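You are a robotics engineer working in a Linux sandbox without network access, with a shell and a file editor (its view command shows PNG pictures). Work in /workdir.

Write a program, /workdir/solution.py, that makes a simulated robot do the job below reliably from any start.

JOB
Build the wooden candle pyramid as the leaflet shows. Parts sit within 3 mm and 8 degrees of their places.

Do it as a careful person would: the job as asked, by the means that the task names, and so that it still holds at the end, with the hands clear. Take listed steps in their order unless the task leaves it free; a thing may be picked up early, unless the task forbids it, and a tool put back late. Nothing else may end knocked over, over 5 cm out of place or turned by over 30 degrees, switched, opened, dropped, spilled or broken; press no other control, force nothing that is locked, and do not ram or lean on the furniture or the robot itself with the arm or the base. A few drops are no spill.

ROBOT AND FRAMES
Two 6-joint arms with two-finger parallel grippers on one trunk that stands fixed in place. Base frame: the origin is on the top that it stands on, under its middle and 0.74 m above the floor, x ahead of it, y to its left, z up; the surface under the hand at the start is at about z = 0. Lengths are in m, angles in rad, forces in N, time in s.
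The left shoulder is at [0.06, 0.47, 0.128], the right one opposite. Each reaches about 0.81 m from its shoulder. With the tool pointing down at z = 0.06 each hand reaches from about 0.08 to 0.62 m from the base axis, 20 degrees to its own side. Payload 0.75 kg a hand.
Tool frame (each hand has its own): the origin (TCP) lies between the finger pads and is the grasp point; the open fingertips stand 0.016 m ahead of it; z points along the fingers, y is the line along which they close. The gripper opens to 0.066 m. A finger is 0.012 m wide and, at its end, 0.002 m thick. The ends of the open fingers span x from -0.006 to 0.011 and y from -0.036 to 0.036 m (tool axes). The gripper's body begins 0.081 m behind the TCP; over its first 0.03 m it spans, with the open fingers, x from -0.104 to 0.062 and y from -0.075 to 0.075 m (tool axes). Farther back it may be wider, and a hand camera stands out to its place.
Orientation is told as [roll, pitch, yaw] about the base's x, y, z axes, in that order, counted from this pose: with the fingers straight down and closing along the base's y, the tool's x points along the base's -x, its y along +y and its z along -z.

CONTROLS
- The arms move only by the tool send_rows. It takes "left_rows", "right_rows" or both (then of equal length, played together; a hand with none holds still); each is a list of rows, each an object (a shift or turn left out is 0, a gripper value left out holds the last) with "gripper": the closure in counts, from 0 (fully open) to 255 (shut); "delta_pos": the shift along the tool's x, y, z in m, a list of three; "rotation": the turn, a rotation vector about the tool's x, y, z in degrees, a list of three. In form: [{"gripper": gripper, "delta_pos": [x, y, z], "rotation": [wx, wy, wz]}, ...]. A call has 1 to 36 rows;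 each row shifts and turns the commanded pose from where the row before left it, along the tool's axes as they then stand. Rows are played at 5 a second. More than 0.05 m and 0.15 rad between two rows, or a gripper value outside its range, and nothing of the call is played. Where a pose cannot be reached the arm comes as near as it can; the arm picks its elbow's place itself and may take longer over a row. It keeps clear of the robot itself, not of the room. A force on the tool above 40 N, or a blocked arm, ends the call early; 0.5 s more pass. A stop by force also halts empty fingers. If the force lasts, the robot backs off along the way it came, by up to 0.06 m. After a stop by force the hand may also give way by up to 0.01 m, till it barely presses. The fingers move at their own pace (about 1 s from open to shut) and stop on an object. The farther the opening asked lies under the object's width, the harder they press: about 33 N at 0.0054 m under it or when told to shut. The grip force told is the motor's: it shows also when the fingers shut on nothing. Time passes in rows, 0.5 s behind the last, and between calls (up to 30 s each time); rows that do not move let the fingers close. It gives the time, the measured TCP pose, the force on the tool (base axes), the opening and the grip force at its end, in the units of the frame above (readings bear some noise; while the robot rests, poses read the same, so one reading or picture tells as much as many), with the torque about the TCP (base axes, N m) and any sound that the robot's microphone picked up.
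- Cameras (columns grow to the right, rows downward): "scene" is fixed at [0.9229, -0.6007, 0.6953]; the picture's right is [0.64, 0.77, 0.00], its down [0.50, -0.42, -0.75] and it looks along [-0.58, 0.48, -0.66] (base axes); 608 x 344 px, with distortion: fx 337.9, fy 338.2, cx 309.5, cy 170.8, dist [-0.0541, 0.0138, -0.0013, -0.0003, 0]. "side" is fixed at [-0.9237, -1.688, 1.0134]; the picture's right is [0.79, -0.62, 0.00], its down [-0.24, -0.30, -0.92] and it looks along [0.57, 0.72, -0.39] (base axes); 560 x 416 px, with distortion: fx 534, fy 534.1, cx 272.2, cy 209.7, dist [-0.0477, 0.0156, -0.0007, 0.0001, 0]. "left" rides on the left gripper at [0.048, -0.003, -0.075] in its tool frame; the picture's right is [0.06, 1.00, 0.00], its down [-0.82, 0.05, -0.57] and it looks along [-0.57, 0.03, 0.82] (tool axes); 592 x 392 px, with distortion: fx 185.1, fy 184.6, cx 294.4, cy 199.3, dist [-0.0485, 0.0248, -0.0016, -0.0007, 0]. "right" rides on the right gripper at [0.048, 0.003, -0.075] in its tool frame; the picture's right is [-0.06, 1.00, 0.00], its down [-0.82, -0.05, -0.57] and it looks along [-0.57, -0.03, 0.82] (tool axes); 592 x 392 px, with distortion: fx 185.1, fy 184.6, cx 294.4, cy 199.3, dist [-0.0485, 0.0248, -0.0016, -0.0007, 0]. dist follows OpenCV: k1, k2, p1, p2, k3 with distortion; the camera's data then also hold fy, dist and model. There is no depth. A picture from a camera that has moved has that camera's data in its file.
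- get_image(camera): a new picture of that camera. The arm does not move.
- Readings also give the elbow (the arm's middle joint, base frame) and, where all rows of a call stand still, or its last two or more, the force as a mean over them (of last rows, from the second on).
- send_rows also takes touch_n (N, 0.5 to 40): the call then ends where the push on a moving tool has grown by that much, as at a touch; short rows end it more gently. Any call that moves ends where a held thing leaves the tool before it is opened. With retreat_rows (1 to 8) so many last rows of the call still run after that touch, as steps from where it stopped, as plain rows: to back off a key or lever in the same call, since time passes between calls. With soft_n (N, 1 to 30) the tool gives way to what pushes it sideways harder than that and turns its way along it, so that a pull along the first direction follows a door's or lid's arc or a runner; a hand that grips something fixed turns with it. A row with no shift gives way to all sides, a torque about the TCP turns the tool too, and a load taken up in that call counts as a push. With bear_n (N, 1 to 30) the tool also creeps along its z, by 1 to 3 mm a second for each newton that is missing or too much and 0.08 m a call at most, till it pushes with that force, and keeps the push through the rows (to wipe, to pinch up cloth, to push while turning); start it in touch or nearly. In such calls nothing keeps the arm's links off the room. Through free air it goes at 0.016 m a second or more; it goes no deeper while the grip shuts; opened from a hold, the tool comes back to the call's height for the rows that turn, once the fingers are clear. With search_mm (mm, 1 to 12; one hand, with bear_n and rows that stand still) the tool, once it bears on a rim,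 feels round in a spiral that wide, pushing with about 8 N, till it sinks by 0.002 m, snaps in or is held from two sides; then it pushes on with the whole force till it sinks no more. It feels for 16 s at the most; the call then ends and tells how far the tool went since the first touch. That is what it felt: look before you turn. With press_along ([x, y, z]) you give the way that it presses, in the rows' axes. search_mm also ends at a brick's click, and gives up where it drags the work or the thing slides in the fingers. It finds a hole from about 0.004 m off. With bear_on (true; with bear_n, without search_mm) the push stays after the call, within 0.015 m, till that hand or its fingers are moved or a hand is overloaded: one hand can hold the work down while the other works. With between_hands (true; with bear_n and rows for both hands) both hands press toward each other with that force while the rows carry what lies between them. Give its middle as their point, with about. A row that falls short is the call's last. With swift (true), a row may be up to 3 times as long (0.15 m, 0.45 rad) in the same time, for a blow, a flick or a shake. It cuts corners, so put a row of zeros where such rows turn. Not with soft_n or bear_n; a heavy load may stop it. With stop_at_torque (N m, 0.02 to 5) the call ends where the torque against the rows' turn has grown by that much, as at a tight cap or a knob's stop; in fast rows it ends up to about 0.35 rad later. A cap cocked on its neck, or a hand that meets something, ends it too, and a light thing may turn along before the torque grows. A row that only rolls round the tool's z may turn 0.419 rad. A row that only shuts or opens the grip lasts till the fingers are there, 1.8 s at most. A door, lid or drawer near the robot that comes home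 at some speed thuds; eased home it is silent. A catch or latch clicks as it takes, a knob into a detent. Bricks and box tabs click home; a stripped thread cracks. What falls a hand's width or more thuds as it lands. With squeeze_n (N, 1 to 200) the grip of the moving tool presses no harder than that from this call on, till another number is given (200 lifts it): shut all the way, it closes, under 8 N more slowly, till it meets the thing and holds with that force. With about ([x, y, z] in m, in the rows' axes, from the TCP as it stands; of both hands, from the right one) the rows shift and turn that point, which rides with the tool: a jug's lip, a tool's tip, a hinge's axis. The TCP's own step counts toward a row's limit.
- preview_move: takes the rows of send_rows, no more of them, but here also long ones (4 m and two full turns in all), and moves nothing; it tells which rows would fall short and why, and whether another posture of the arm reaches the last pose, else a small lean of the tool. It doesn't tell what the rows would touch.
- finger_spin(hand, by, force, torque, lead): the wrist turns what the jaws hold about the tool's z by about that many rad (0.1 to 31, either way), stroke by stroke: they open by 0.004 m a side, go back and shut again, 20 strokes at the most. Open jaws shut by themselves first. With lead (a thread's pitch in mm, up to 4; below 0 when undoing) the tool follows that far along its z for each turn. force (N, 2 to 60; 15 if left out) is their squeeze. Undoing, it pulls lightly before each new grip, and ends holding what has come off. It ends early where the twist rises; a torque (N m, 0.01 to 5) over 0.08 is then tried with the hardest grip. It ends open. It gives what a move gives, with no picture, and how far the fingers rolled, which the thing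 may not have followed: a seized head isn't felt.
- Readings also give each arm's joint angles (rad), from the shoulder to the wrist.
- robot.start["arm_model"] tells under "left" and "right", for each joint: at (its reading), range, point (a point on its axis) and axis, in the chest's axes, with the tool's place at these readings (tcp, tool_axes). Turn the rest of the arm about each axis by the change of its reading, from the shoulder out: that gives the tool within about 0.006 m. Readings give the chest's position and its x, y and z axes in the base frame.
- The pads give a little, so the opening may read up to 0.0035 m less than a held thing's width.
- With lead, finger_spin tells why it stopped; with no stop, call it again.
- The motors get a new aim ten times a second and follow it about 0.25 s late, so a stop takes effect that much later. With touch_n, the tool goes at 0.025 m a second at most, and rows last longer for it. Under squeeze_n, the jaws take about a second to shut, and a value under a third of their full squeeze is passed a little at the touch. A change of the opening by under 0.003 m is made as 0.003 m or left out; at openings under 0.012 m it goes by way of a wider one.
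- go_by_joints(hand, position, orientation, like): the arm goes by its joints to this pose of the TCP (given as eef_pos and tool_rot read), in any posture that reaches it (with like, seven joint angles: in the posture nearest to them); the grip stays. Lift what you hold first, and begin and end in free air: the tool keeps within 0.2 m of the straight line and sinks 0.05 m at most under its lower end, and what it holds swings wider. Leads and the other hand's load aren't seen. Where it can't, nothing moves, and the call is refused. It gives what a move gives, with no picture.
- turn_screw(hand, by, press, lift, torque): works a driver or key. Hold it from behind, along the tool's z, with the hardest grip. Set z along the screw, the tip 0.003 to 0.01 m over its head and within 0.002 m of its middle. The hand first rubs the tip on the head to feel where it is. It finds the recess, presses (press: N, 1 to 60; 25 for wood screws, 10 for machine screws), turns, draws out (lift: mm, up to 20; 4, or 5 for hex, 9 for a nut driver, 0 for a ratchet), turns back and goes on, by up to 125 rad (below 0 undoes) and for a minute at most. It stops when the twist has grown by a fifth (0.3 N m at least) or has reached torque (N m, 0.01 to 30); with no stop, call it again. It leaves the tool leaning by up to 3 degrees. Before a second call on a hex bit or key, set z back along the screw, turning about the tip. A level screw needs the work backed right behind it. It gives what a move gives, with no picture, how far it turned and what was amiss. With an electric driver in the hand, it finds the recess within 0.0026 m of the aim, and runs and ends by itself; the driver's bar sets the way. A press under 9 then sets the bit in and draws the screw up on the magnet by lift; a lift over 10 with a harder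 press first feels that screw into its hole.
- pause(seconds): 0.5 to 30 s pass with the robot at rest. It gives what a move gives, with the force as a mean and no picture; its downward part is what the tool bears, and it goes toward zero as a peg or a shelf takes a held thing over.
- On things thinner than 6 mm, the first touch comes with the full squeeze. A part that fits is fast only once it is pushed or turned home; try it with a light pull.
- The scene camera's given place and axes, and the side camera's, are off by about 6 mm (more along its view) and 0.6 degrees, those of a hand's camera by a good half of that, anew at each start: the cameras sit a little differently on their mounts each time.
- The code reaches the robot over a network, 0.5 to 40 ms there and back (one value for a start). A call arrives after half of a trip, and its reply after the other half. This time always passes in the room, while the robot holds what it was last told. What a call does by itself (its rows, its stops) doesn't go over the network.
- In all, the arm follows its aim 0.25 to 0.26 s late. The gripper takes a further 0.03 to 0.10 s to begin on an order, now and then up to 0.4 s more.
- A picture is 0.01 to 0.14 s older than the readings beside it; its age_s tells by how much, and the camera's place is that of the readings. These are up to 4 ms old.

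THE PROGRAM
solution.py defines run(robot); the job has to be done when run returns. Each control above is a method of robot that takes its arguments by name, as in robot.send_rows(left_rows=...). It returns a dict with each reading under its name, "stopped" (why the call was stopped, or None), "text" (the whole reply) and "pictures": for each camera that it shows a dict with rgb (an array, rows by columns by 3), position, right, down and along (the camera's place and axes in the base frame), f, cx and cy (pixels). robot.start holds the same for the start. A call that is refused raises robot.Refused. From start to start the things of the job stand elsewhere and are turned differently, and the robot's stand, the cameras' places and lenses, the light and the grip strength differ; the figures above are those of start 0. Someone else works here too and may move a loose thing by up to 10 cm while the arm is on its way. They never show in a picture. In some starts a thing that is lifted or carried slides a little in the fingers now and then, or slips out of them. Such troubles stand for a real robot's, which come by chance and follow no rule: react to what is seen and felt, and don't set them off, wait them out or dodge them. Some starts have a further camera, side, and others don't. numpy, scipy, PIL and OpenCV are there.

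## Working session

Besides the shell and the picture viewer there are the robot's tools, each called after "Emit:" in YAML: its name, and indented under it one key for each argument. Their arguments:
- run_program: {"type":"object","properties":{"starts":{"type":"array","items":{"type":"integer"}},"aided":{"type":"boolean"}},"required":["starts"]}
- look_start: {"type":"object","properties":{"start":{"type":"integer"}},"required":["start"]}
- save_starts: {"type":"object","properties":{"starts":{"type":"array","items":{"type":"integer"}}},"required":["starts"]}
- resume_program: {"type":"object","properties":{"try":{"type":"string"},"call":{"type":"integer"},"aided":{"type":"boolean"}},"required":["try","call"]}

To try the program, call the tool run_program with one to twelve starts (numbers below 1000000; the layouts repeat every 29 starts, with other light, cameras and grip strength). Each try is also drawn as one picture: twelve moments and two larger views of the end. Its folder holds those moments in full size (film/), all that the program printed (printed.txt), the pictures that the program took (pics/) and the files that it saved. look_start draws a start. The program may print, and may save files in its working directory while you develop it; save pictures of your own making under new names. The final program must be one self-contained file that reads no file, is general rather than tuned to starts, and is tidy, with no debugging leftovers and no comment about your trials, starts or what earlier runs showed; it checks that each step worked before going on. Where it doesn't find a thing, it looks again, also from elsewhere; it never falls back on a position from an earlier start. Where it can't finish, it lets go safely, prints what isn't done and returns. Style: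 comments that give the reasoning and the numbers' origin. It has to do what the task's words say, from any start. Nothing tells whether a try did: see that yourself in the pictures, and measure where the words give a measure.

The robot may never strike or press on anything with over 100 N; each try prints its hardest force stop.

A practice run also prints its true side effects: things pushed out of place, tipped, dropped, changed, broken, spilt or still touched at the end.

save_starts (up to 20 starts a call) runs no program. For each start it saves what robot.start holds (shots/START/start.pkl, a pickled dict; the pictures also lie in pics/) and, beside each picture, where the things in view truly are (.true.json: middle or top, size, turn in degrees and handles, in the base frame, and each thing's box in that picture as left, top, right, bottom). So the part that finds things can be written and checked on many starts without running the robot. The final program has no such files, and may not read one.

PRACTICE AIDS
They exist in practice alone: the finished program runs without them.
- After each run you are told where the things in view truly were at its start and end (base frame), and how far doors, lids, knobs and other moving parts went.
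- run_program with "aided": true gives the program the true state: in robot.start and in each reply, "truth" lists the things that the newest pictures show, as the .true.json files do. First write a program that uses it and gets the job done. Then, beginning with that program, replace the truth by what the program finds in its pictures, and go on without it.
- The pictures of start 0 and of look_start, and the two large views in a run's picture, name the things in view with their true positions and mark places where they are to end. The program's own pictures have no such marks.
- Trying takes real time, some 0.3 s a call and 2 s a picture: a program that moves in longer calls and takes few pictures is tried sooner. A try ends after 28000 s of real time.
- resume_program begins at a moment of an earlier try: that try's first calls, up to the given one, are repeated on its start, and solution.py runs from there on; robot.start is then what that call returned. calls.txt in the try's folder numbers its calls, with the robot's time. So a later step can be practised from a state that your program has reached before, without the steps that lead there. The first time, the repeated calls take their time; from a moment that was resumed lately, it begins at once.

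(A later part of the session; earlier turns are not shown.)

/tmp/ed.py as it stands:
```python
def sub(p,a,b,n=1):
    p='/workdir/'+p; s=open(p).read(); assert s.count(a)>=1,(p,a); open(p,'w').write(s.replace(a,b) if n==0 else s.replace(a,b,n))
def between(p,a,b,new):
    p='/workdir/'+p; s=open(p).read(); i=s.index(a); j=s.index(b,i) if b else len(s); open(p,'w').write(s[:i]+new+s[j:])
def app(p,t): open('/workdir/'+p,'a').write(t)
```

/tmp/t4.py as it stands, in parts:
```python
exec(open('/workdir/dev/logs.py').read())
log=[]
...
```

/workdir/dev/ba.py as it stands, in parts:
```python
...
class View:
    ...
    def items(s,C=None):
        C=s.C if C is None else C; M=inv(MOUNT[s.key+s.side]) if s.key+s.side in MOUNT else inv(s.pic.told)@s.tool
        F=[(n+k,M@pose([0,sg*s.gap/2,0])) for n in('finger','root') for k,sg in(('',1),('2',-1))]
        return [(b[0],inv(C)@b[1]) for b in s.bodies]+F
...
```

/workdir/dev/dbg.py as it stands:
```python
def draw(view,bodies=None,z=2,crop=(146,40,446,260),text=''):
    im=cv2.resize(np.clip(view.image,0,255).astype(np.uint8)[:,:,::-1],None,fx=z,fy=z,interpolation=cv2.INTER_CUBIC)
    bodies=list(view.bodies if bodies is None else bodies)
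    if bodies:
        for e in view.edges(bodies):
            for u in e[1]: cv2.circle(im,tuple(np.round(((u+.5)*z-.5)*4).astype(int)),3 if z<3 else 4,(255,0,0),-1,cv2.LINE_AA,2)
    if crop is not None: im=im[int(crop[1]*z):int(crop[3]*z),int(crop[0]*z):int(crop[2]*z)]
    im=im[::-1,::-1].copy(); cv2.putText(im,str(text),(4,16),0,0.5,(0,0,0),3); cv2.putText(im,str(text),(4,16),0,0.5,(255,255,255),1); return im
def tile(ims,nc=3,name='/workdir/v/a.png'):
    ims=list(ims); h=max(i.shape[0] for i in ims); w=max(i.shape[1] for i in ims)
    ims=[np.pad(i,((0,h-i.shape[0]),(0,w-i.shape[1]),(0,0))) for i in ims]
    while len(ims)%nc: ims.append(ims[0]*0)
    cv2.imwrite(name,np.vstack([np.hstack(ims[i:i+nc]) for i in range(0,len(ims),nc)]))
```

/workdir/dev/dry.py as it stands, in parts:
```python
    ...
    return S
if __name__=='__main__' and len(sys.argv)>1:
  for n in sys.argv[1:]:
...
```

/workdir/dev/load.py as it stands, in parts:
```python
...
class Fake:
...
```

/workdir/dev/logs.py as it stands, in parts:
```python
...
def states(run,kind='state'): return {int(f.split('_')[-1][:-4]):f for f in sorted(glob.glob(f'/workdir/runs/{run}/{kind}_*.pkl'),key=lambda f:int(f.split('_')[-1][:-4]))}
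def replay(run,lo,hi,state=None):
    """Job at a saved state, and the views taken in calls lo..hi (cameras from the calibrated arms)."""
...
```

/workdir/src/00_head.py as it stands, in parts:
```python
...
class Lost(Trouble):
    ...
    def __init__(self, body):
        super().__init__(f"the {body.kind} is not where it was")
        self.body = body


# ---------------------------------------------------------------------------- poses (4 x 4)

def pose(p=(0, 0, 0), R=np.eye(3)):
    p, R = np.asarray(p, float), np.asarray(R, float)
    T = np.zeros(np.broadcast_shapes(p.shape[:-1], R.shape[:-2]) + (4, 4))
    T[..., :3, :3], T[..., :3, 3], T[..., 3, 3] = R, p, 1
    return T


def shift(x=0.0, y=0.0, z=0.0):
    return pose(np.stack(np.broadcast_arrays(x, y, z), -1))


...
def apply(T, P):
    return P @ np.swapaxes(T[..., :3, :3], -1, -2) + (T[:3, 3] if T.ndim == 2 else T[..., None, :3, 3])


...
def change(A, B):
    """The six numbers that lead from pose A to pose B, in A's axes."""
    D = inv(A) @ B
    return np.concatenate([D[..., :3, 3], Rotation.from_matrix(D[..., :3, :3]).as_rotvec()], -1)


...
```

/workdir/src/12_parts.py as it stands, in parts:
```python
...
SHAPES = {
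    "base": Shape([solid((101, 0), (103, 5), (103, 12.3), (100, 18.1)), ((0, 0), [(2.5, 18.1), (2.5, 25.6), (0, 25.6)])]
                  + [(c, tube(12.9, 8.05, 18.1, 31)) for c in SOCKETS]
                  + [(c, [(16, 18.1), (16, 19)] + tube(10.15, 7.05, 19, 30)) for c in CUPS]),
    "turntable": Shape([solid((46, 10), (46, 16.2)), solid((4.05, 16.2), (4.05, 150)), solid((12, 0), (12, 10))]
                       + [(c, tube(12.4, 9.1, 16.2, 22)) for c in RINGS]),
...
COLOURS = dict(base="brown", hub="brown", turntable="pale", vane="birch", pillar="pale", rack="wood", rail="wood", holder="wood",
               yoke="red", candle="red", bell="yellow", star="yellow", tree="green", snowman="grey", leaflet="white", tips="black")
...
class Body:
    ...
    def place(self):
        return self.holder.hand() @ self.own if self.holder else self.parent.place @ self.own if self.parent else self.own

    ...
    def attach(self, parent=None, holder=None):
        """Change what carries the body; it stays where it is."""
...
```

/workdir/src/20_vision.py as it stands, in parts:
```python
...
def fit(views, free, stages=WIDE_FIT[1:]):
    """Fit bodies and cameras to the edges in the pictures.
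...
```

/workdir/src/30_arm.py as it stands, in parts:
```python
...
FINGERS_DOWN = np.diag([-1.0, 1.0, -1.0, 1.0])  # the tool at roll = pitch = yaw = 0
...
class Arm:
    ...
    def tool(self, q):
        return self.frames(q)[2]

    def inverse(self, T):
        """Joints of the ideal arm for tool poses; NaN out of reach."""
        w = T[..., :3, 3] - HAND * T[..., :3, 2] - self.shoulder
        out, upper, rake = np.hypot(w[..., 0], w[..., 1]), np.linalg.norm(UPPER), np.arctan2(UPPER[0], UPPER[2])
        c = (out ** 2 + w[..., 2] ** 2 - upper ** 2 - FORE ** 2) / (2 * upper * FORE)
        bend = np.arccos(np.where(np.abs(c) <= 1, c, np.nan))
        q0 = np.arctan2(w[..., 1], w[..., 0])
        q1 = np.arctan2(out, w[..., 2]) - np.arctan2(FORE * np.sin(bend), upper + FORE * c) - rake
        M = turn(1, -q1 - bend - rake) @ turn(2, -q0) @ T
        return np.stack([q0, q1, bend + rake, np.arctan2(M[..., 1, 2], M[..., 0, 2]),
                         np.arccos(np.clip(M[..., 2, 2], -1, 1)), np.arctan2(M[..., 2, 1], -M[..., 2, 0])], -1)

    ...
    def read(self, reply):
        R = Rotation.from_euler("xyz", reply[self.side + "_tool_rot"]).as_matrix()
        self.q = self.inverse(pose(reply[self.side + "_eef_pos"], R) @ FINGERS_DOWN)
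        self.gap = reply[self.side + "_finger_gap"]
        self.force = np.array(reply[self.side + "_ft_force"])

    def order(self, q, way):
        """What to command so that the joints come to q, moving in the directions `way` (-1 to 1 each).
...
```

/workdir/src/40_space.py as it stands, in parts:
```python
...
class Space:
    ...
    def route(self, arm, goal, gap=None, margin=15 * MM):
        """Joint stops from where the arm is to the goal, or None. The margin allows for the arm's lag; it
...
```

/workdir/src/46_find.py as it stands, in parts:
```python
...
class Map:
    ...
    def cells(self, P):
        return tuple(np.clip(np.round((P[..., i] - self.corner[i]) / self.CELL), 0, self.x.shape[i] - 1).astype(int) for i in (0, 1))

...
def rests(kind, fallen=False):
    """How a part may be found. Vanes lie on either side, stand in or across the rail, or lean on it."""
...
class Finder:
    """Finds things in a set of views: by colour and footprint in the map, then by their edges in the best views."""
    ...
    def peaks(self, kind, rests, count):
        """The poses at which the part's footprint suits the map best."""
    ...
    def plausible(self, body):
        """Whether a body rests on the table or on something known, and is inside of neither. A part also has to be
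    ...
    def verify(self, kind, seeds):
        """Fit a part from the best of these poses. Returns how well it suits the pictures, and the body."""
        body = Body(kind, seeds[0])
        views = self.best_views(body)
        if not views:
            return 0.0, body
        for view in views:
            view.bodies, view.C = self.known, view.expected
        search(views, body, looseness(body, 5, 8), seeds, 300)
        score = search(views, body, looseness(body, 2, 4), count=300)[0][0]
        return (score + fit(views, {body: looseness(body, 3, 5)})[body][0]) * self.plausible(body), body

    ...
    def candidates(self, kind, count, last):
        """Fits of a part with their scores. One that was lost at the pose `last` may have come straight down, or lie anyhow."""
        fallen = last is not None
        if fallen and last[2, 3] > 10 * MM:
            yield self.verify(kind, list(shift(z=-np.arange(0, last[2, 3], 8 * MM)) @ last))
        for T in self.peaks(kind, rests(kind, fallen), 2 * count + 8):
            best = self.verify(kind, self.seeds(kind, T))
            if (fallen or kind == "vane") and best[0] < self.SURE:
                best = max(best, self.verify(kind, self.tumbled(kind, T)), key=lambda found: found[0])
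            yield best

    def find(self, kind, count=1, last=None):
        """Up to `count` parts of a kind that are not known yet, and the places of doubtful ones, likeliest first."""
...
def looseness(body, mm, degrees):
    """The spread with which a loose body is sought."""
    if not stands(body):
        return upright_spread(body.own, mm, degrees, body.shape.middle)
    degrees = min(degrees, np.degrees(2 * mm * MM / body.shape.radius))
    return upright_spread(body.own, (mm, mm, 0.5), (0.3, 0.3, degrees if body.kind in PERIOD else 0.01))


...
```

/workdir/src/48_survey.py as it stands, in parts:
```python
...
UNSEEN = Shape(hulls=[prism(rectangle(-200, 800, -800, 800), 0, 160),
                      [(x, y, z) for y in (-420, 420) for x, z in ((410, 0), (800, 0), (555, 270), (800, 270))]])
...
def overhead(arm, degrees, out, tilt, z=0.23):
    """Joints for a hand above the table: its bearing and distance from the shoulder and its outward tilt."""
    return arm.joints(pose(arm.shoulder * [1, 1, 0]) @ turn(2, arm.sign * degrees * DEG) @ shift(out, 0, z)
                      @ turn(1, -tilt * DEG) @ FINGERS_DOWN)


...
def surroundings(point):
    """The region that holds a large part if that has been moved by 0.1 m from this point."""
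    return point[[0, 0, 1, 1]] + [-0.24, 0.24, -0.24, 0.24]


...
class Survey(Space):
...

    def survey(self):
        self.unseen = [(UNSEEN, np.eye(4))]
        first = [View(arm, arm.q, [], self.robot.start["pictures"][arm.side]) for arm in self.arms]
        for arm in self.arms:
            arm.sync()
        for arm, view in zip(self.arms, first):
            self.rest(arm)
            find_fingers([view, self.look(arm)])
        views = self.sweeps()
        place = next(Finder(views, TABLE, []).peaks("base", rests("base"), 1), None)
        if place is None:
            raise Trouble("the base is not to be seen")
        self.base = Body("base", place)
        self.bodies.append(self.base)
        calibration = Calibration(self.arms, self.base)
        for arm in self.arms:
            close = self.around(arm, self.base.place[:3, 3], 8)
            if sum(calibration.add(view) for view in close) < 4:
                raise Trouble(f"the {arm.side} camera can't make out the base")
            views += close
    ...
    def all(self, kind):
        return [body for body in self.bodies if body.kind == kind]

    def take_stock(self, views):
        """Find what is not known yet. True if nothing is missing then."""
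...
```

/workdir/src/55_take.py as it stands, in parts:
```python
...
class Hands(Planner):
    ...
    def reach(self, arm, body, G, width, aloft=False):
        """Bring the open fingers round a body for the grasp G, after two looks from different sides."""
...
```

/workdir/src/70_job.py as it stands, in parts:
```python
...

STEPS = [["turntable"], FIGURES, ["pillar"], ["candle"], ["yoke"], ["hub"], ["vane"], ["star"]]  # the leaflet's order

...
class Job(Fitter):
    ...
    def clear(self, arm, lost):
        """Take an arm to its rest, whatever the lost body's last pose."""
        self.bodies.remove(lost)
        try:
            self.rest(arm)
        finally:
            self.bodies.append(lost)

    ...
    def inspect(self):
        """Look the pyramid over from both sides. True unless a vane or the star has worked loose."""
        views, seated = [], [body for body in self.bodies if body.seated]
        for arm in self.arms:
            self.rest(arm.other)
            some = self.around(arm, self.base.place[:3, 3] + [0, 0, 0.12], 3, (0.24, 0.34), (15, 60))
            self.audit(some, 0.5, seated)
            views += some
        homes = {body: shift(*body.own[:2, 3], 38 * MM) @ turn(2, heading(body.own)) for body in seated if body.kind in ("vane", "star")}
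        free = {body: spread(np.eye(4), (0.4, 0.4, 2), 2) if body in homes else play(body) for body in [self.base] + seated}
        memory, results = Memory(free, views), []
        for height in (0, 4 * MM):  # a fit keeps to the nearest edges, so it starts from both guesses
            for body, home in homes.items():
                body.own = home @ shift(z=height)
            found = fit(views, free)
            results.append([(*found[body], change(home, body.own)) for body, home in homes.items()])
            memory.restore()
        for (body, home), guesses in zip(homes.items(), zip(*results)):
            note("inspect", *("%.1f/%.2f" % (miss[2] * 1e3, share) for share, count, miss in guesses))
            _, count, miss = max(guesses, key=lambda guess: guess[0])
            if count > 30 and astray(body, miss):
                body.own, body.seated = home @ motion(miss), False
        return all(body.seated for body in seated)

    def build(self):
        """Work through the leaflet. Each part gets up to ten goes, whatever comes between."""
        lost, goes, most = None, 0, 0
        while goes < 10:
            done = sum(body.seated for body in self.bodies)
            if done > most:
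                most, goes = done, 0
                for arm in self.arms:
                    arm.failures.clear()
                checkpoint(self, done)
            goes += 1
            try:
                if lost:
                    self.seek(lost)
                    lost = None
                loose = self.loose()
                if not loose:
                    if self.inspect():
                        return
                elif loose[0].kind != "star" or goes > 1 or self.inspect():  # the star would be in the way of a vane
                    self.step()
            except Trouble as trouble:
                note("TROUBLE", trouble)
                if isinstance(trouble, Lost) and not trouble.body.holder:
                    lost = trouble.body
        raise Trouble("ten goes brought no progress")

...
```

```bash
cd /workdir && cat > /tmp/e1.py <<'E'
exec(open('/tmp/ed.py').read())
sub('src/30_arm.py','''    def inverse(self, T):
        """Joints of the ideal arm for tool poses; NaN out of reach."""''','''    def inverse(self, T, straightest=None):
        """Joints of the ideal arm for tool poses; NaN out of reach, unless a least bend of the elbow is given."""''')
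sub('src/30_arm.py','''        bend = np.arccos(np.where(np.abs(c) <= 1, c, np.nan))
''','''        c = np.minimum(c, np.cos(straightest)) if straightest else np.where(np.abs(c) <= 1, c, np.nan)
        bend = np.arccos(c)
''')
sub('src/30_arm.py','''        self.q = self.inverse(pose(reply[self.side + "_eef_pos"], R) @ FINGERS_DOWN)
''','''        # An arm may start stretched right out; 0.2 rad of bend is only 3 mm short of that.
        self.q = self.inverse(pose(reply[self.side + "_eef_pos"], R) @ FINGERS_DOWN, 0.2)
''')
sub('src/46_find.py','''        return (score + fit(views, {body: looseness(body, 3, 5)})[body][0]) * self.plausible(body), body''','''        share, count = fit(views, {body: looseness(body, 3, 5)})[body]
        note("count", count)
        return (score + share) * self.plausible(body), body''')
sub('src/70_job.py','''            results.append([(*found[body], change(home, body.own)) for body, home in homes.items()])''','''            results.append([(found[body][0] - 0.05 * bool(height), found[body][1], change(home, body.own)) for body, home in homes.items()])''')
E
python3 /tmp/e1.py; cat > /tmp/f1.py <<'E'
exec(open('/workdir/dev/logs.py').read())
C=[0]
def note(*a):
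    if a[0]=='count': C[0]=a[1]
    if a[0]=='find' and a[2]>1.05: print('   ',*map(fmt,a),round(C[0]))
def test(run,n,kind,hi=None,k=0):
    S,V=replay(run,n+1,hi or n+20,n); V=V[:6]
    held=[b for b in S.all(kind) if not b.seated]; body=held[k]; body.attach()
    centre=apply(body.place,body.shape.middle)*[1,1,0]
    known=[b for b in S.bodies if body not in b.chain]
    beds=[kind for kind in ("rail", "rack", "holder", "base", "turntable") if COLOURS[kind] != COLOURS[body.kind]]
    for v in V: v.bodies=known
    t=time.time(); f,d=Finder(V,surroundings(centre),known,beds).find(kind,1,body.own)
    print(run,n,kind,[(apply(b.place,b.shape.middle)*1e3,b.place[2,:3]) for b in f],len(d),'t',round(time.time()-t))
    return [draw(v,f,1.2,(96,20,496,300),v.n) for v in V[:3]]
if __name__=='__main__':
  ims=[]
  for a in [('033_start112',1122,'star'),('033_start112',1152,'star'),('033_start112',1165,'star'),('033_start117',1180,'star'),('033_start117',1026,'star'),('033_start116',982,'star'),('032_start103',1233,'star'),('033_start112',215,'bell'),('033_start112',558,'candle'),('033_start110',422,'candle')]:
    ims+=test(*a)
  tile(ims[:15],3)
E
python3 /tmp/f1.py; cat /tmp/t4.py
```

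```text
    find star 1.34 [0.486 0.199 0.000] 28
    find star 1.14 [0.386 0.016 0.043] 11
    find star 1.15 [0.482 0.190 0.000] 26
    find star 1.48 [0.398 0.108 0.042] 8
033_start112 1122 star [(array([397.72,  84.96,  39.04]), array([-0.99,  0.06, -0.14]))] 0 t 5
    find star 1.5 [0.402 0.004 0.054] 18
033_start112 1152 star [(array([395.95,  25.64,  61.74]), array([-0.95,  0.02,  0.32]))] 0 t 4
    find star 1.05 [0.485 0.197 0.001] 162
    find star 1.41 [0.411 0.031 0.048] 28
033_start112 1165 star [(array([390.96,  21.98,  57.27]), array([-0.91, -0.01,  0.41]))] 0 t 8
    find star 1.16 [0.315 0.073 0.039] 20
033_start117 1180 star [(array([311.54,  53.28,  51.93]), array([ 0.85, -0.  ,  0.53]))] 2 t 7
    find star 1.42 [0.318 0.009 0.025] 3
033_start117 1026 star [(array([315.81,  18.62,  46.79]), array([0.39, 0.12, 0.91]))] 0 t 3
    find star 1.24 [0.232 0.319 0.005] 201
033_start116 982 star [(array([252.79, 308.76,   4.35]), array([ 0.03,  1.  , -0.03]))] 2 t 9
    find star 1.22 [0.230 0.083 0.006] 166
    find star 1.52 [0.242 -0.079 -0.000] 2
032_start103 1233 star [(array([241.74, -78.95,  23.19]), array([-0.01,  0.  ,  1.  ]))] 0 t 2
    find bell 1.27 [0.344 0.027 0.047] 108
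    find bell 1.1 [0.343 0.029 0.048] 106
033_start112 215 bell [(array([336.23,  45.59,  32.99]), array([ 0.47, -0.68, -0.56]))] 3 t 12
    find candle 1.28 [0.361 0.077 0.000] 135
033_start112 558 candle [(array([361.1 ,  76.54,  35.34]), array([0., 0., 1.]))] 1 t 5
    find candle 1.52 [0.371 0.068 0.019] 153
033_start110 422 candle [(array([371.02,  62.1 ,  53.09]), array([0.11, 0.14, 0.98]))] 0 t 4
exec(open('/workdir/dev/logs.py').read())
log=[]
def note(*a):
    if a[0]=='find': log.append('%s%.2f'%(a[1][0],a[2]))
    if a[0]=='closer': log.append('CLOSER%s'%a[2])
for run in sys.argv[1:]:
    n=min(states(run)); S,V=replay(run,0,min(n,84),n); old=list(S.bodies); S.bodies[:]=[S.base]; log.clear(); t=time.time(); S.rest=lambda a:None; S.around=lambda *a:[]
    ok=S.take_stock(V)
    err=[min((np.linalg.norm(apply(b.place,b.shape.corners)-apply(o.place,b.shape.corners),axis=1).max() for o in old if o.kind==b.kind),default=9)*1e3 for b in S.all('vane')]
    F=Finder(V,TABLE,[]); xs=F.map.x[F.on_table]; ys=F.map.y[F.on_table]
    print(run[-2:],ok,'%ds'%(time.time()-t),' '.join(l for l in log if l[0] in'vC' and l!='v0.00'),len(log),np.round(err).astype(int),'top %.2f %.2f %.2f %.2f'%(xs.min(),xs.max(),ys.min(),ys.max()),flush=True)
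```

```bash
cd /workdir && cat > /tmp/e1.py <<'E'
exec(open('/tmp/ed.py').read())
sub('src/46_find.py','''        note("count", count)
        return (score + share) * self.plausible(body), body''','''        note("count", count)
        shown = min(count / 60, 1)  # a few edges of a body that is all but hidden will suit anything
        return (score + share) * shown * self.plausible(body), body''')
sub('src/46_find.py','''        for T in self.peaks(kind, rests(kind, fallen), 2 * count + 8):
''','''        floor = cv2.morphologyEx(self.relief, cv2.MORPH_OPEN, np.ones((13, 13))) * fallen  # the beds without their sockets
        for T in self.peaks(kind, rests(kind, fallen), 2 * count + 8):
            T = shift(z=floor[self.map.cells(apply(T, SHAPES[kind].middle))]) @ T
''')
E
python3 /tmp/e1.py; cat > /tmp/t4b.py <<'E'
exec(open('/workdir/dev/logs.py').read())
log=[];C=[0]
def note(*a):
    if a[0]=='count': C[0]=a[1]
    if a[0]=='find' and a[2]>1.0 and C[0]<130: log.append('%s%.2f/%d'%(a[1][:3],a[2],C[0]))
    if a[0]=='closer': log.append('CLOSER%s'%a[2])
for run in sys.argv[1:]:
    n=min(states(run)); S,V=replay(run,0,min(n,84),n); old=list(S.bodies); S.bodies[:]=[S.base]; log.clear(); t=time.time(); S.rest=lambda a:None; S.around=lambda *a:[]
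    ok=S.take_stock(V)
    print(run[-3:],ok,'%ds'%(time.time()-t),*log,flush=True)
E
(python3 /tmp/t4b.py 033_start{109,110,111,112,113} & python3 /tmp/t4b.py 033_start{114,115,116,117} 032_start100; wait); python3 /tmp/f1.py | grep -v "^  "
```

```text
109 True 28s tre1.60/101 bel1.62/74
114 True 30s tre1.41/103 bel1.43/67 sno1.52/100
110 True 26s tre1.58/100 bel1.53/93 van1.60/121 sno1.49/129
115 True 25s tre1.43/80 bel1.66/75 van1.68/126 sno1.68/114
116 True 26s tre1.52/112 bel1.49/85 van1.74/122
111 True 30s tre1.41/82 bel1.45/116 sno1.44/123
117 True 25s tre1.55/97 bel1.62/99
112 True 26s tre1.22/51 bel1.52/80
100 True 26s tre1.25/47 bel1.62/98 sno1.53/101
113 True 25s tre1.69/69 bel1.54/70
033_start112 1122 star [] 2 t 8
033_start112 1152 star [] 0 t 7
033_start112 1165 star [] 2 t 9
033_start117 1180 star [] 1 t 6
033_start117 1026 star [] 2 t 8
033_start116 982 star [(array([252.79, 308.77,   4.35]), array([ 0.06,  1.  , -0.04]))] 0 t 10
032_start103 1233 star [(array([252.5 ,  91.48,   5.01]), array([ 0.01, -1.  , -0.03]))] 1 t 9
033_start112 215 bell [(array([336.21,  45.71,  33.1 ]), array([-0.48,  0.66, -0.57]))] 2 t 14
033_start112 558 candle [(array([361.1 ,  77.03,  52.53]), array([-0.  ,  0.01,  1.  ]))] 0 t 1
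033_start110 422 candle [(array([371.14,  61.95,  53.37]), array([0.04, 0.17, 0.98]))] 0 t 1
```

```bash
cd /workdir && cat > /tmp/e1.py <<'E'
exec(open('/tmp/ed.py').read())
sub('src/46_find.py','min(count / 60, 1)','min(count / 45, 1)')
sub('src/46_find.py','        note("count", count)\n','')
sub('src/00_head.py','''        self.body = body

''','''        self.body = body


SETBACKS = (Trouble, ValueError, IndexError)  # poor views can also make a fit fail numerically; a new go draws others

''')
sub('src/48_survey.py','''    def survey(self):
        self.unseen = [(UNSEEN, np.eye(4))]
''','''    def survey(self):
        for _ in range(2):
            try:
                return self.look_round()
            except SETBACKS as setback:
                note("TROUBLE", repr(setback))
                print(f"Looking round again: {setback}.")
        self.look_round()

    def look_round(self):
        self.base, self.bodies[:], self.unseen = None, [], [(UNSEEN, np.eye(4))]
''')
sub('src/70_job.py','''            except Trouble as trouble:
                note("TROUBLE", trouble)''','''            except SETBACKS as trouble:
                note("TROUBLE", trouble if isinstance(trouble, Trouble) else traceback.format_exc()[-400:].replace("\\n", " "))''')
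sub('src/70_job.py','''                    except Trouble as trouble:
                        print(f"Could''','''                    except SETBACKS as trouble:
                        print(f"Could''')
sub('src/70_job.py','''    except Trouble as trouble:
        missing''','''    except SETBACKS as trouble:
        missing''')
E
python3 /tmp/e1.py; sed -n 20,36p src/00_head.py; cat dev/x8.py; ./save ctx9b; ./cfg x 0 99; python3 - <<'E'
exec(open('/workdir/dev/logs.py').read())
L=pickle.load(open('/workdir/runs/033_start118/log.pkl','rb')); S=Job(Fake(L['start'])); S.unseen=[(UNSEEN,np.eye(4))]
a=S.arms[1]; print(a.q, a.tool(a.order(a.q,0))[:3,3]*1e3, L['start']['right_eef_pos'])
print(S.route(a,overhead(a,-20,0.24,0,0.26)))
E
```

```text
class Trouble(Exception):
    """A step did not work out; the message says which."""


class Lost(Trouble):
    """A thing has been moved or has slipped from the fingers."""

    def __init__(self, body):
        super().__init__(f"the {body.kind} is not where it was")
        self.body = body


SETBACKS = (Trouble, ValueError, IndexError)  # poor views can also make a fit fail numerically; a new go draws others


# ---------------------------------------------------------------------------- poses (4 x 4)


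def run(robot):
    try:
        robot, S, cfg = begin(robot)
        LIMIT[0] = sum(b.seated for b in S.bodies) + cfg['steps']
        if cfg.get('lost'):
            b = S.all(cfg['lost'])[0]; S.seek(b)
        S.build(); note('BUILT'); S.finish()
    except Done: pass
    except Exception:
        note('CRASH', traceback.format_exc()[-900:]); print(traceback.format_exc()[-60:])
    finish(REC[0])
[0.99 0.79 0.4  0.   1.97 0.98] [350.42 -30.05 229.03] [0.3529, -0.0263, 0.2133]
[array([ 0.35, -0.39,  1.85, -0.  ,  1.68,  0.  ])]
```

Emit:
run_program:
  starts: [118,119,120,121,122,123,124,125,126,127]

```text
start 118: the program ran to its end; ended at 2270 s after 1228 calls; force stops 0; side effects: none; picture: runs/034_start118/film.png
truly, at the start (base frame, m): pyramid base middle [0.351, 0.089, 0.016], turned -91.0 degrees; wooden pillar middle [0.426, 0.427, 0.069], turned -86.0 degrees; red candle middle [0.366, 0.423, 0.043], turned -86.0 degrees; wooden pillar middle [0.43, 0.367, 0.069], turned -86.0 degrees; red candle middle [0.371, 0.363, 0.043], turned -86.0 degrees; wooden pillar middle [0.435, 0.308, 0.069], turned -86.0 degrees; red candle middle [0.375, 0.303, 0.043], turned -86.0 degrees; pyramid turntable middle [0.312, 0.545, 0.075], turned 90.0 degrees; little fir tree middle [0.52, 0.51, 0.026], turned 154.0 degrees; little snowman middle [0.278, 0.412, 0.026], turned -22.0 degrees; little bell middle [0.21, 0.355, 0.024], turned 97.0 degrees; three-armed yoke middle [0.296, -0.152, 0.007], turned -91.0 degrees; vane hub middle [0.285, -0.29, 0.024], turned 177.0 degrees; wooden vane middle [0.45, -0.075, 0.026], turned 0.0 degrees; wooden vane middle [0.45, -0.125, 0.026], turned 0.0 degrees; wooden vane middle [0.053, -0.198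, 0.011], turned -107.0 degrees
truly, at the end (base frame, m): pyramid base middle [0.351, 0.089, 0.016], turned -91.0 degrees; wooden pillar middle [0.318, 0.148, 0.079], turned -136.0 degrees; red candle middle [0.268, 0.089, 0.053], turned -76.0 degrees; wooden pillar middle [0.316, 0.03, 0.079], turned -166.0 degrees; red candle middle [0.393, 0.16, 0.053], turned 180.0 degrees; wooden pillar middle [0.419, 0.088, 0.079], turned -90.0 degrees; red candle middle [0.392, 0.016, 0.053], turned -165.0 degrees; pyramid turntable middle [0.351, 0.089, 0.093], turned -137.0 degrees; little fir tree middle [0.381, 0.096, 0.06], turned 80.0 degrees; little snowman middle [0.33, 0.111, 0.06], turned 35.0 degrees; little bell middle [0.342, 0.06, 0.058], turned -100.0 degrees; three-armed yoke middle [0.366, 0.088, 0.131], turned -91.0 degrees; vane hub middle [0.351, 0.089, 0.176], turned 59.0 degrees; wooden vane middle [0.412, 0.087, 0.189], turned -1.0 degrees; wooden vane middle [0.321, 0.142, 0.189], turned 119.0 degrees; wooden vane middle [0.381, 0.035, 0.189], turned -61.0 degrees
real 2014 pics 218 moves 1339 cpu 247 calls 1228 MB 396

start 119: the program ran to its end; ended at 2158 s after 1142 calls; force stops 0; side effects: none; picture: runs/034_start119/film.png
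truly, at the start (base frame, m): pyramid base middle [0.367, 0.025, 0.016], turned -92.0 degrees; wooden pillar middle [0.47, 0.38, 0.069], turned -90.0 degrees; red candle middle [0.41, 0.38, 0.043], turned -90.0 degrees; wooden pillar middle [0.47, 0.32, 0.069], turned -90.0 degrees; red candle middle [0.41, 0.32, 0.043], turned -90.0 degrees; wooden pillar middle [0.47, 0.26, 0.069], turned -90.0 degrees; red candle middle [0.41, 0.26, 0.043], turned -90.0 degrees; pyramid turntable middle [0.189, 0.23, 0.075], turned 34.0 degrees; little fir tree middle [0.219, 0.035, 0.026], turned -9.0 degrees; little snowman middle [0.099, 0.331, 0.026], turned 155.0 degrees; little bell middle [0.185, 0.101, 0.024], turned -26.0 degrees; three-armed yoke middle [0.301, -0.185, 0.007], turned -90.0 degrees; vane hub middle [0.474, -0.469, 0.024], turned 16.0 degrees; wooden vane middle [0.086, -0.086, 0.011], turned -131.0 degrees; wooden vane middle [0.121, -0.174, 0.011], turned -171.0 degrees; wooden vane middle [0.539, -0.277, 0.011], turned -56.0 degrees
truly, at the end (base frame, m): pyramid base middle [0.367, 0.024, 0.016], turned -92.0 degrees; wooden pillar middle [0.335, 0.084, 0.079], turned -122.0 degrees; red candle middle [0.284, 0.027, 0.053], turned -77.0 degrees; wooden pillar middle [0.33, -0.033, 0.079], turned -168.0 degrees; red candle middle [0.405, -0.049, 0.053], turned -108.0 degrees; wooden pillar middle [0.435, 0.022, 0.079], turned -109.0 degrees; red candle middle [0.41, 0.095, 0.053], turned 28.0 degrees; pyramid turntable middle [0.367, 0.024, 0.093], turned -18.0 degrees; little fir tree middle [0.347, 0.046, 0.06], turned -13.0 degrees; little snowman middle [0.357, -0.005, 0.06], turned 124.0 degrees; little bell middle [0.397, 0.031, 0.058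], turned 1.0 degrees; three-armed yoke middle [0.382, 0.024, 0.131], turned -92.0 degrees; vane hub middle [0.367, 0.024, 0.176], turned 180.0 degrees; wooden vane middle [0.398, 0.077, 0.189], turned 60.0 degrees; wooden vane middle [0.337, 0.078, 0.189], turned 120.0 degrees; wooden vane middle [0.398, -0.029, 0.189], turned -60.0 degrees
real 1931 pics 217 moves 1255 cpu 261 calls 1142 MB 415

start 120: the program ran to its end; ended at 1800 s after 996 calls; force stops 0; side effects: none; picture: runs/034_start120/film.png
truly, at the start (base frame, m): pyramid base middle [0.19, 0.027, 0.016], turned -101.0 degrees; wooden pillar middle [0.407, 0.388, 0.069], turned -78.0 degrees; red candle middle [0.349, 0.375, 0.043], turned -78.0 degrees; wooden pillar middle [0.42, 0.329, 0.069], turned -78.0 degrees; red candle middle [0.361, 0.316, 0.043], turned -78.0 degrees; wooden pillar middle [0.433, 0.27, 0.069], turned -78.0 degrees; red candle middle [0.374, 0.258, 0.043], turned -78.0 degrees; pyramid turntable middle [0.169, 0.251, 0.075], turned 61.0 degrees; little fir tree middle [0.191, 0.382, 0.026], turned -87.0 degrees; little snowman middle [0.193, 0.438, 0.026], turned -78.0 degrees; little bell middle [0.402, 0.013, 0.024], turned -41.0 degrees; three-armed yoke middle [0.188, -0.203, 0.007], turned 91.0 degrees; vane hub middle [0.52, -0.46, 0.024], turned 116.0 degrees; wooden vane middle [0.413, -0.077, 0.011], turned 2.0 degrees; wooden vane middle [0.279, -0.362, 0.011], turned -20.0 degrees; wooden vane middle [0.346, -0.253, 0.02], turned -2.0 degrees
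truly, at the end (base frame, m): pyramid base middle [0.19, 0.027, 0.016], turned -101.0 degrees; wooden pillar middle [0.168, 0.091, 0.079], turned -130.0 degrees; red candle middle [0.245, 0.089, 0.053], turned 169.0 degrees; wooden pillar middle [0.257, 0.015, 0.079], turned -100.0 degrees; red candle middle [0.109, 0.042, 0.053], turned -101.0 degrees; wooden pillar middle [0.146, -0.025, 0.079], turned -145.0 degrees; red candle middle [0.218, -0.051, 0.053], turned -116.0 degrees; pyramid turntable middle [0.19, 0.026, 0.093], turned 68.0 degrees; little fir tree middle [0.166, 0.008, 0.06], turned -170.0 degrees; little snowman middle [0.218, 0.015, 0.06], turned -68.0 degrees; little bell middle [0.187, 0.056, 0.058], turned -48.0 degrees; three-armed yoke middle [0.181, 0.015, 0.131], turned 139.0 degrees; vane hub middle [0.19, 0.026, 0.176], turned -96.0 degrees; wooden vane middle [0.14, 0.062, 0.189], turned 144.0 degrees; wooden vane middle [0.196, 0.087, 0.189], turned 84.0 degrees; wooden vane middle [0.184, -0.035, 0.189], turned -96.0 degrees
real 1641 pics 193 moves 1057 cpu 189 calls 996 MB 388

start 121: the program ran to its end; ended at 1762 s after 991 calls; force stops 0; side effects: none; picture: runs/034_start121/film.png
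truly, at the start (base frame, m): pyramid base middle [0.348, -0.065, 0.016], turned -90.0 degrees; wooden pillar middle [0.457, 0.273, 0.069], turned -97.0 degrees; red candle middle [0.397, 0.28, 0.043], turned -97.0 degrees; wooden pillar middle [0.45, 0.214, 0.069], turned -97.0 degrees; red candle middle [0.39, 0.221, 0.043], turned -97.0 degrees; wooden pillar middle [0.443, 0.154, 0.069], turned -97.0 degrees; red candle middle [0.384, 0.161, 0.043], turned -97.0 degrees; pyramid turntable middle [0.148, 0.072, 0.075], turned 42.0 degrees; little fir tree middle [0.254, 0.177, 0.026], turned 96.0 degrees; little snowman middle [0.343, 0.384, 0.026], turned 174.0 degrees; little bell middle [0.169, 0.301, 0.024], turned -70.0 degrees; three-armed yoke middle [0.218, -0.282, 0.007], turned 77.0 degrees; vane hub middle [0.232, -0.432, 0.024], turned 62.0 degrees; wooden vane middle [0.452, -0.214, 0.026], turned -1.0 degrees; wooden vane middle [0.451, -0.264, 0.026], turned -1.0 degrees; wooden vane middle [0.458, -0.388, 0.011], turned -108.0 degrees
truly, at the end (base frame, m): pyramid base middle [0.348, -0.065, 0.016], turned -90.0 degrees; wooden pillar middle [0.314, -0.124, 0.079], turned -46.0 degrees; red candle middle [0.389, -0.137, 0.053], turned 107.0 degrees; wooden pillar middle [0.416, -0.065, 0.079], turned -91.0 degrees; red candle middle [0.265, -0.064, 0.053], turned -105.0 degrees; wooden pillar middle [0.314, -0.006, 0.079], turned -120.0 degrees; red candle middle [0.39, 0.006, 0.053], turned -135.0 degrees; pyramid turntable middle [0.348, -0.065, 0.093], turned 76.0 degrees; little fir tree middle [0.327, -0.086, 0.06], turned 21.0 degrees; little snowman middle [0.377, -0.072, 0.06], turned 145.0 degrees; little bell middle [0.34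, -0.036, 0.058], turned -174.0 degrees; three-armed yoke middle [0.341, -0.078, 0.131], turned 150.0 degrees; vane hub middle [0.348, -0.065, 0.176], turned -47.0 degrees; wooden vane middle [0.39, -0.11, 0.189], turned -47.0 degrees; wooden vane middle [0.408, -0.052, 0.189], turned 13.0 degrees; wooden vane middle [0.307, -0.02, 0.189], turned 133.0 degrees
real 1636 pics 195 moves 1079 cpu 177 calls 991 MB 406

start 122: the program ran to its end; ended at 1744 s after 982 calls; force stops 0; side effects: none; picture: runs/034_start122/film.png
truly, at the start (base frame, m): pyramid base middle [0.211, 0.02, 0.016], turned -89.0 degrees; wooden pillar middle [0.35, 0.366, 0.069], turned -90.0 degrees; red candle middle [0.29, 0.365, 0.043], turned -90.0 degrees; wooden pillar middle [0.35, 0.306, 0.069], turned -90.0 degrees; red candle middle [0.29, 0.305, 0.043], turned -90.0 degrees; wooden pillar middle [0.351, 0.246, 0.069], turned -90.0 degrees; red candle middle [0.291, 0.245, 0.043], turned -90.0 degrees; pyramid turntable middle [0.173, 0.339, 0.075], turned 161.0 degrees; little fir tree middle [0.479, 0.352, 0.026], turned 30.0 degrees; little snowman middle [0.045, 0.313, 0.026], turned 119.0 degrees; little bell middle [0.456, 0.483, 0.024], turned 126.0 degrees; three-armed yoke middle [0.202, -0.23, 0.007], turned -92.0 degrees; vane hub middle [0.042, -0.298, 0.024], turned 170.0 degrees; wooden vane middle [0.347, -0.123, 0.026], turned 1.0 degrees; wooden vane middle [0.334, -0.248, 0.027], turned 126.0 degrees; wooden vane middle [0.453, -0.211, 0.011], turned 65.0 degrees
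truly, at the end (base frame, m): pyramid base middle [0.211, 0.02, 0.016], turned -89.0 degrees; wooden pillar middle [0.176, 0.078, 0.079], turned -149.0 degrees; red candle middle [0.252, 0.092, 0.053], turned -119.0 degrees; wooden pillar middle [0.279, 0.021, 0.079], turned -164.0 degrees; red candle middle [0.128, 0.018, 0.053], turned -103.0 degrees; wooden pillar middle [0.178, -0.039, 0.079], turned -134.0 degrees; red candle middle [0.254, -0.051, 0.053], turned -102.0 degrees; pyramid turntable middle [0.211, 0.02, 0.093], turned -153.0 degrees; little fir tree middle [0.194, -0.005, 0.06], turned 147.0 degrees; little snowman middle [0.242, 0.018, 0.06], turned -170.0 degrees; little bell middle [0.198, 0.047, 0.058], turned -28.0 degrees; three-armed yoke middle [0.204, 0.006, 0.131], turned 151.0 degrees; vane hub middle [0.211, 0.019, 0.176], turned 43.0 degrees; wooden vane middle [0.225, -0.04, 0.189], turned -77.0 degrees; wooden vane middle [0.167, -0.022, 0.189], turned -137.0 degrees; wooden vane middle [0.256, 0.062, 0.189], turned 43.0 degrees
real 1615 pics 192 moves 1081 cpu 166 calls 982 MB 395

start 123: the program ran to its end; ended at 1926 s after 1055 calls; force stops 0; side effects: none; picture: runs/034_start123/film.png
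truly, at the start (base frame, m): pyramid base middle [0.257, 0.035, 0.016], turned -88.0 degrees; wooden pillar middle [0.345, 0.39, 0.069], turned -83.0 degrees; red candle middle [0.286, 0.383, 0.043], turned -83.0 degrees; wooden pillar middle [0.352, 0.33, 0.069], turned -83.0 degrees; red candle middle [0.293, 0.323, 0.043], turned -83.0 degrees; wooden pillar middle [0.359, 0.27, 0.069], turned -83.0 degrees; red candle middle [0.3, 0.263, 0.043], turned -83.0 degrees; pyramid turntable middle [0.176, 0.347, 0.075], turned 112.0 degrees; little fir tree middle [0.457, 0.421, 0.026], turned 72.0 degrees; little snowman middle [0.393, 0.168, 0.026], turned 17.0 degrees; little bell middle [0.2, 0.439, 0.024], turned -169.0 degrees; three-armed yoke middle [0.163, -0.185, 0.007], turned -61.0 degrees; vane hub middle [0.198, -0.37, 0.024], turned 36.0 degrees; wooden vane middle [0.35, -0.125, 0.026], turned 0.0 degrees; wooden vane middle [-0.031, -0.33, 0.011], turned -69.0 degrees; wooden vane middle [0.53, -0.245, 0.011], turned 43.0 degrees
truly, at the end (base frame, m): pyramid base middle [0.257, 0.035, 0.016], turned -88.0 degrees; wooden pillar middle [0.221, 0.093, 0.079], turned -133.0 degrees; red candle middle [0.296, 0.109, 0.053], turned -117.0 degrees; wooden pillar middle [0.325, 0.037, 0.079], turned -163.0 degrees; red candle middle [0.174, 0.033, 0.053], turned -13.0 degrees; wooden pillar middle [0.225, -0.025, 0.079], turned -133.0 degrees; red candle middle [0.301, -0.035, 0.053], turned -148.0 degrees; pyramid turntable middle [0.257, 0.035, 0.093], turned -160.0 degrees; little fir tree middle [0.238, 0.012, 0.06], turned -178.0 degrees; little snowman middle [0.287, 0.03, 0.06], turned -129.0 degrees; little bell middle [0.247, 0.063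, 0.058], turned -89.0 degrees; three-armed yoke middle [0.249, 0.048, 0.131], turned 32.0 degrees; vane hub middle [0.257, 0.035, 0.176], turned -38.0 degrees; wooden vane middle [0.248, -0.026, 0.189], turned -98.0 degrees; wooden vane middle [0.266, 0.096, 0.189], turned 82.0 degrees; wooden vane middle [0.209, 0.073, 0.189], turned 142.0 degrees
real 1874 pics 219 moves 1167 cpu 246 calls 1055 MB 401

start 124: the program ran to its end; ended at 2014 s after 1101 calls; force stops 0; side effects: none; picture: runs/034_start124/film.png
truly, at the start (base frame, m): pyramid base middle [0.365, 0.017, 0.016], turned -94.0 degrees; wooden pillar middle [0.404, 0.377, 0.069], turned -85.0 degrees; red candle middle [0.344, 0.372, 0.043], turned -85.0 degrees; wooden pillar middle [0.409, 0.317, 0.069], turned -85.0 degrees; red candle middle [0.349, 0.312, 0.043], turned -85.0 degrees; wooden pillar middle [0.414, 0.258, 0.069], turned -85.0 degrees; red candle middle [0.354, 0.253, 0.043], turned -85.0 degrees; pyramid turntable middle [0.15, 0.112, 0.075], turned 94.0 degrees; little fir tree middle [0.504, 0.347, 0.026], turned -96.0 degrees; little snowman middle [0.214, 0.211, 0.026], turned -110.0 degrees; little bell middle [0.272, 0.22, 0.024], turned 121.0 degrees; three-armed yoke middle [0.3, -0.185, 0.007], turned -90.0 degrees; vane hub middle [0.288, -0.318, 0.024], turned 163.0 degrees; wooden vane middle [0.21, -0.434, 0.011], turned -177.0 degrees; wooden vane middle [0.415, -0.438, 0.011], turned 167.0 degrees; wooden vane middle [0.505, -0.24, 0.011], turned 65.0 degrees
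truly, at the end (base frame, m): pyramid base middle [0.365, 0.017, 0.016], turned -94.0 degrees; wooden pillar middle [0.335, 0.078, 0.079], turned -124.0 degrees; red candle middle [0.282, 0.023, 0.053], turned -61.0 degrees; wooden pillar middle [0.327, -0.039, 0.079], turned -139.0 degrees; red candle middle [0.401, -0.058, 0.053], turned -54.0 degrees; wooden pillar middle [0.433, 0.012, 0.079], turned -80.0 degrees; red candle middle [0.412, 0.086, 0.053], turned 176.0 degrees; pyramid turntable middle [0.366, 0.017, 0.093], turned 104.0 degrees; little fir tree middle [0.357, -0.012, 0.06], turned 3.0 degrees; little snowman middle [0.395, 0.024, 0.06], turned -64.0 degrees; little bell middle [0.345, 0.038, 0.058], turned -150.0 degrees; three-armed yoke middle [0.358, 0.031, 0.131], turned 26.0 degrees; vane hub middle [0.365, 0.017, 0.176], turned 28.0 degrees; wooden vane middle [0.363, -0.044, 0.189], turned -92.0 degrees; wooden vane middle [0.367, 0.078, 0.189], turned 88.0 degrees; wooden vane middle [0.419, 0.046, 0.189], turned 28.0 degrees
real 1780 pics 199 moves 1196 cpu 194 calls 1101 MB 404

start 125: the program ran to its end; ended at 1634 s after 947 calls; force stops 0; side effects: none; picture: runs/034_start125/film.png
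truly, at the start (base frame, m): pyramid base middle [0.265, 0.026, 0.016], turned 6.0 degrees; wooden pillar middle [0.46, 0.367, 0.069], turned -90.0 degrees; red candle middle [0.4, 0.367, 0.043], turned -90.0 degrees; wooden pillar middle [0.46, 0.307, 0.069], turned -90.0 degrees; red candle middle [0.4, 0.307, 0.043], turned -90.0 degrees; wooden pillar middle [0.461, 0.247, 0.069], turned -90.0 degrees; red candle middle [0.401, 0.247, 0.043], turned -90.0 degrees; pyramid turntable middle [0.199, 0.35, 0.075], turned -172.0 degrees; little fir tree middle [0.312, 0.407, 0.026], turned 21.0 degrees; little snowman middle [0.223, 0.184, 0.026], turned -33.0 degrees; little bell middle [0.379, 0.178, 0.024], turned -47.0 degrees; three-armed yoke middle [0.3, -0.185, 0.007], turned -90.0 degrees; vane hub middle [0.453, -0.514, 0.024], turned -55.0 degrees; wooden vane middle [0.45, -0.125, 0.026], turned 0.0 degrees; wooden vane middle [0.45, -0.175, 0.026], turned 0.0 degrees; wooden vane middle [0.414, -0.404, 0.02], turned 81.0 degrees
truly, at the end (base frame, m): pyramid base middle [0.265, 0.026, 0.016], turned 6.0 degrees; wooden pillar middle [0.258, 0.093, 0.079], turned -145.0 degrees; red candle middle [0.189, 0.059, 0.053], turned -99.0 degrees; wooden pillar middle [0.21, -0.015, 0.079], turned -99.0 degrees; red candle middle [0.332, 0.075, 0.053], turned 156.0 degrees; wooden pillar middle [0.327, -0.002, 0.079], turned -98.0 degrees; red candle middle [0.275, -0.057, 0.053], turned -114.0 degrees; pyramid turntable middle [0.265, 0.025, 0.093], turned 85.0 degrees; little fir tree middle [0.248, 0.0, 0.06], turned 154.0 degrees; little snowman middle [0.296, 0.022, 0.06], turned -38.0 degrees; little bell middle [0.253, 0.052, 0.058], turned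 -128.0 degrees; three-armed yoke middle [0.264, 0.041, 0.131], turned 6.0 degrees; vane hub middle [0.265, 0.025, 0.176], turned -77.0 degrees; wooden vane middle [0.31, 0.067, 0.189], turned 43.0 degrees; wooden vane middle [0.221, -0.017, 0.189], turned -137.0 degrees; wooden vane middle [0.279, -0.035, 0.189], turned -77.0 degrees
real 1534 pics 190 moves 981 cpu 167 calls 947 MB 393

start 126: the program ran to its end; ended at 1946 s after 1069 calls; force stops 0; side effects: none; picture: runs/034_start126/film.png
truly, at the start (base frame, m): pyramid base middle [0.24, 0.056, 0.016], turned -89.0 degrees; wooden pillar middle [0.43, 0.379, 0.069], turned -80.0 degrees; red candle middle [0.371, 0.369, 0.043], turned -80.0 degrees; wooden pillar middle [0.441, 0.32, 0.069], turned -80.0 degrees; red candle middle [0.382, 0.31, 0.043], turned -80.0 degrees; wooden pillar middle [0.452, 0.261, 0.069], turned -80.0 degrees; red candle middle [0.393, 0.251, 0.043], turned -80.0 degrees; pyramid turntable middle [0.223, 0.324, 0.075], turned -83.0 degrees; little fir tree middle [0.375, 0.187, 0.026], turned 174.0 degrees; little snowman middle [0.421, 0.502, 0.026], turned -140.0 degrees; little bell middle [0.449, 0.44, 0.024], turned 86.0 degrees; three-armed yoke middle [0.21, -0.35, 0.007], turned 91.0 degrees; vane hub middle [0.343, -0.38, 0.024], turned -1.0 degrees; wooden vane middle [0.174, -0.194, 0.011], turned -90.0 degrees; wooden vane middle [0.471, -0.235, 0.011], turned -101.0 degrees; wooden vane middle [0.323, -0.14, 0.011], turned 56.0 degrees
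truly, at the end (base frame, m): pyramid base middle [0.24, 0.056, 0.016], turned -89.0 degrees; wooden pillar middle [0.205, 0.115, 0.079], turned -134.0 degrees; red candle middle [0.281, 0.128, 0.053], turned -179.0 degrees; wooden pillar middle [0.308, 0.057, 0.079], turned -174.0 degrees; red candle middle [0.157, 0.055, 0.053], turned -44.0 degrees; wooden pillar middle [0.207, -0.003, 0.079], turned -134.0 degrees; red candle middle [0.282, -0.015, 0.053], turned -105.0 degrees; pyramid turntable middle [0.24, 0.056, 0.093], turned -147.0 degrees; little fir tree middle [0.223, 0.081, 0.06], turned 132.0 degrees; little snowman middle [0.226, 0.029, 0.06], turned -31.0 degrees; little bell middle [0.269, 0.059, 0.058], turned 26.0 degrees; three-armed yoke middle [0.232, 0.07, 0.131], turned 31.0 degrees; vane hub middle [0.239, 0.056, 0.176], turned -13.0 degrees; wooden vane middle [0.258, -0.003, 0.189], turned -73.0 degrees; wooden vane middle [0.198, 0.011, 0.189], turned -133.0 degrees; wooden vane middle [0.299, 0.043, 0.189], turned -13.0 degrees
real 1740 pics 216 moves 1146 cpu 189 calls 1069 MB 415

start 127: the program ran to its end; ended at 1547 s after 680 calls; force stops 0; side effects: none; picture: runs/034_start127/film.png
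truly, at the start (base frame, m): pyramid base middle [0.328, -0.067, 0.016], turned -91.0 degrees; wooden pillar middle [0.423, 0.288, 0.069], turned -99.0 degrees; red candle middle [0.364, 0.297, 0.043], turned -99.0 degrees; wooden pillar middle [0.414, 0.229, 0.069], turned -99.0 degrees; red candle middle [0.355, 0.238, 0.043], turned -99.0 degrees; wooden pillar middle [0.405, 0.17, 0.069], turned -99.0 degrees; red candle middle [0.346, 0.178, 0.043], turned -99.0 degrees; pyramid turntable middle [0.18, 0.153, 0.075], turned 37.0 degrees; little fir tree middle [0.323, 0.364, 0.026], turned 29.0 degrees; little snowman middle [0.133, 0.285, 0.026], turned 33.0 degrees; little bell middle [0.476, -0.087, 0.024], turned 133.0 degrees; three-armed yoke middle [0.299, -0.276, 0.007], turned -91.0 degrees; vane hub middle [0.249, -0.457, 0.024], turned 124.0 degrees; wooden vane middle [0.382, -0.628, 0.011], turned -65.0 degrees; wooden vane middle [0.12, -0.274, 0.011], turned 68.0 degrees; wooden vane middle [0.488, -0.283, 0.011], turned 13.0 degrees
truly, at the end (base frame, m): pyramid base middle [0.328, -0.067, 0.016], turned -91.0 degrees; wooden pillar middle [0.423, 0.288, 0.069], turned -99.0 degrees; red candle middle [0.364, 0.297, 0.043], turned -99.0 degrees; wooden pillar middle [0.414, 0.229, 0.069], turned -99.0 degrees; red candle middle [0.355, 0.238, 0.043], turned -99.0 degrees; wooden pillar middle [0.405, 0.17, 0.069], turned -99.0 degrees; red candle middle [0.346, 0.178, 0.043], turned -99.0 degrees; pyramid turntable middle [0.18, 0.153, 0.075], turned 37.0 degrees; little fir tree middle [0.323, 0.364, 0.026], turned 29.0 degrees; little snowman middle [0.133, 0.285, 0.026], turned 33.0 degrees; little bell middle [0.476, -0.087,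 0.024], turned 133.0 degrees; three-armed yoke middle [0.299, -0.276, 0.007], turned -91.0 degrees; vane hub middle [0.249, -0.457, 0.024], turned 124.0 degrees; wooden vane middle [0.382, -0.628, 0.011], turned -65.0 degrees; wooden vane middle [0.12, -0.274, 0.011], turned 68.0 degrees; wooden vane middle [0.488, -0.283, 0.011], turned 13.0 degrees
Looking round again: not all parts are to be found.
Looking round again: the left camera can't make out the base.
e found")
<run_path>.Trouble: not all parts are to be found

real 1607 pics 198 moves 675 cpu 449 calls 680 MB 414
```

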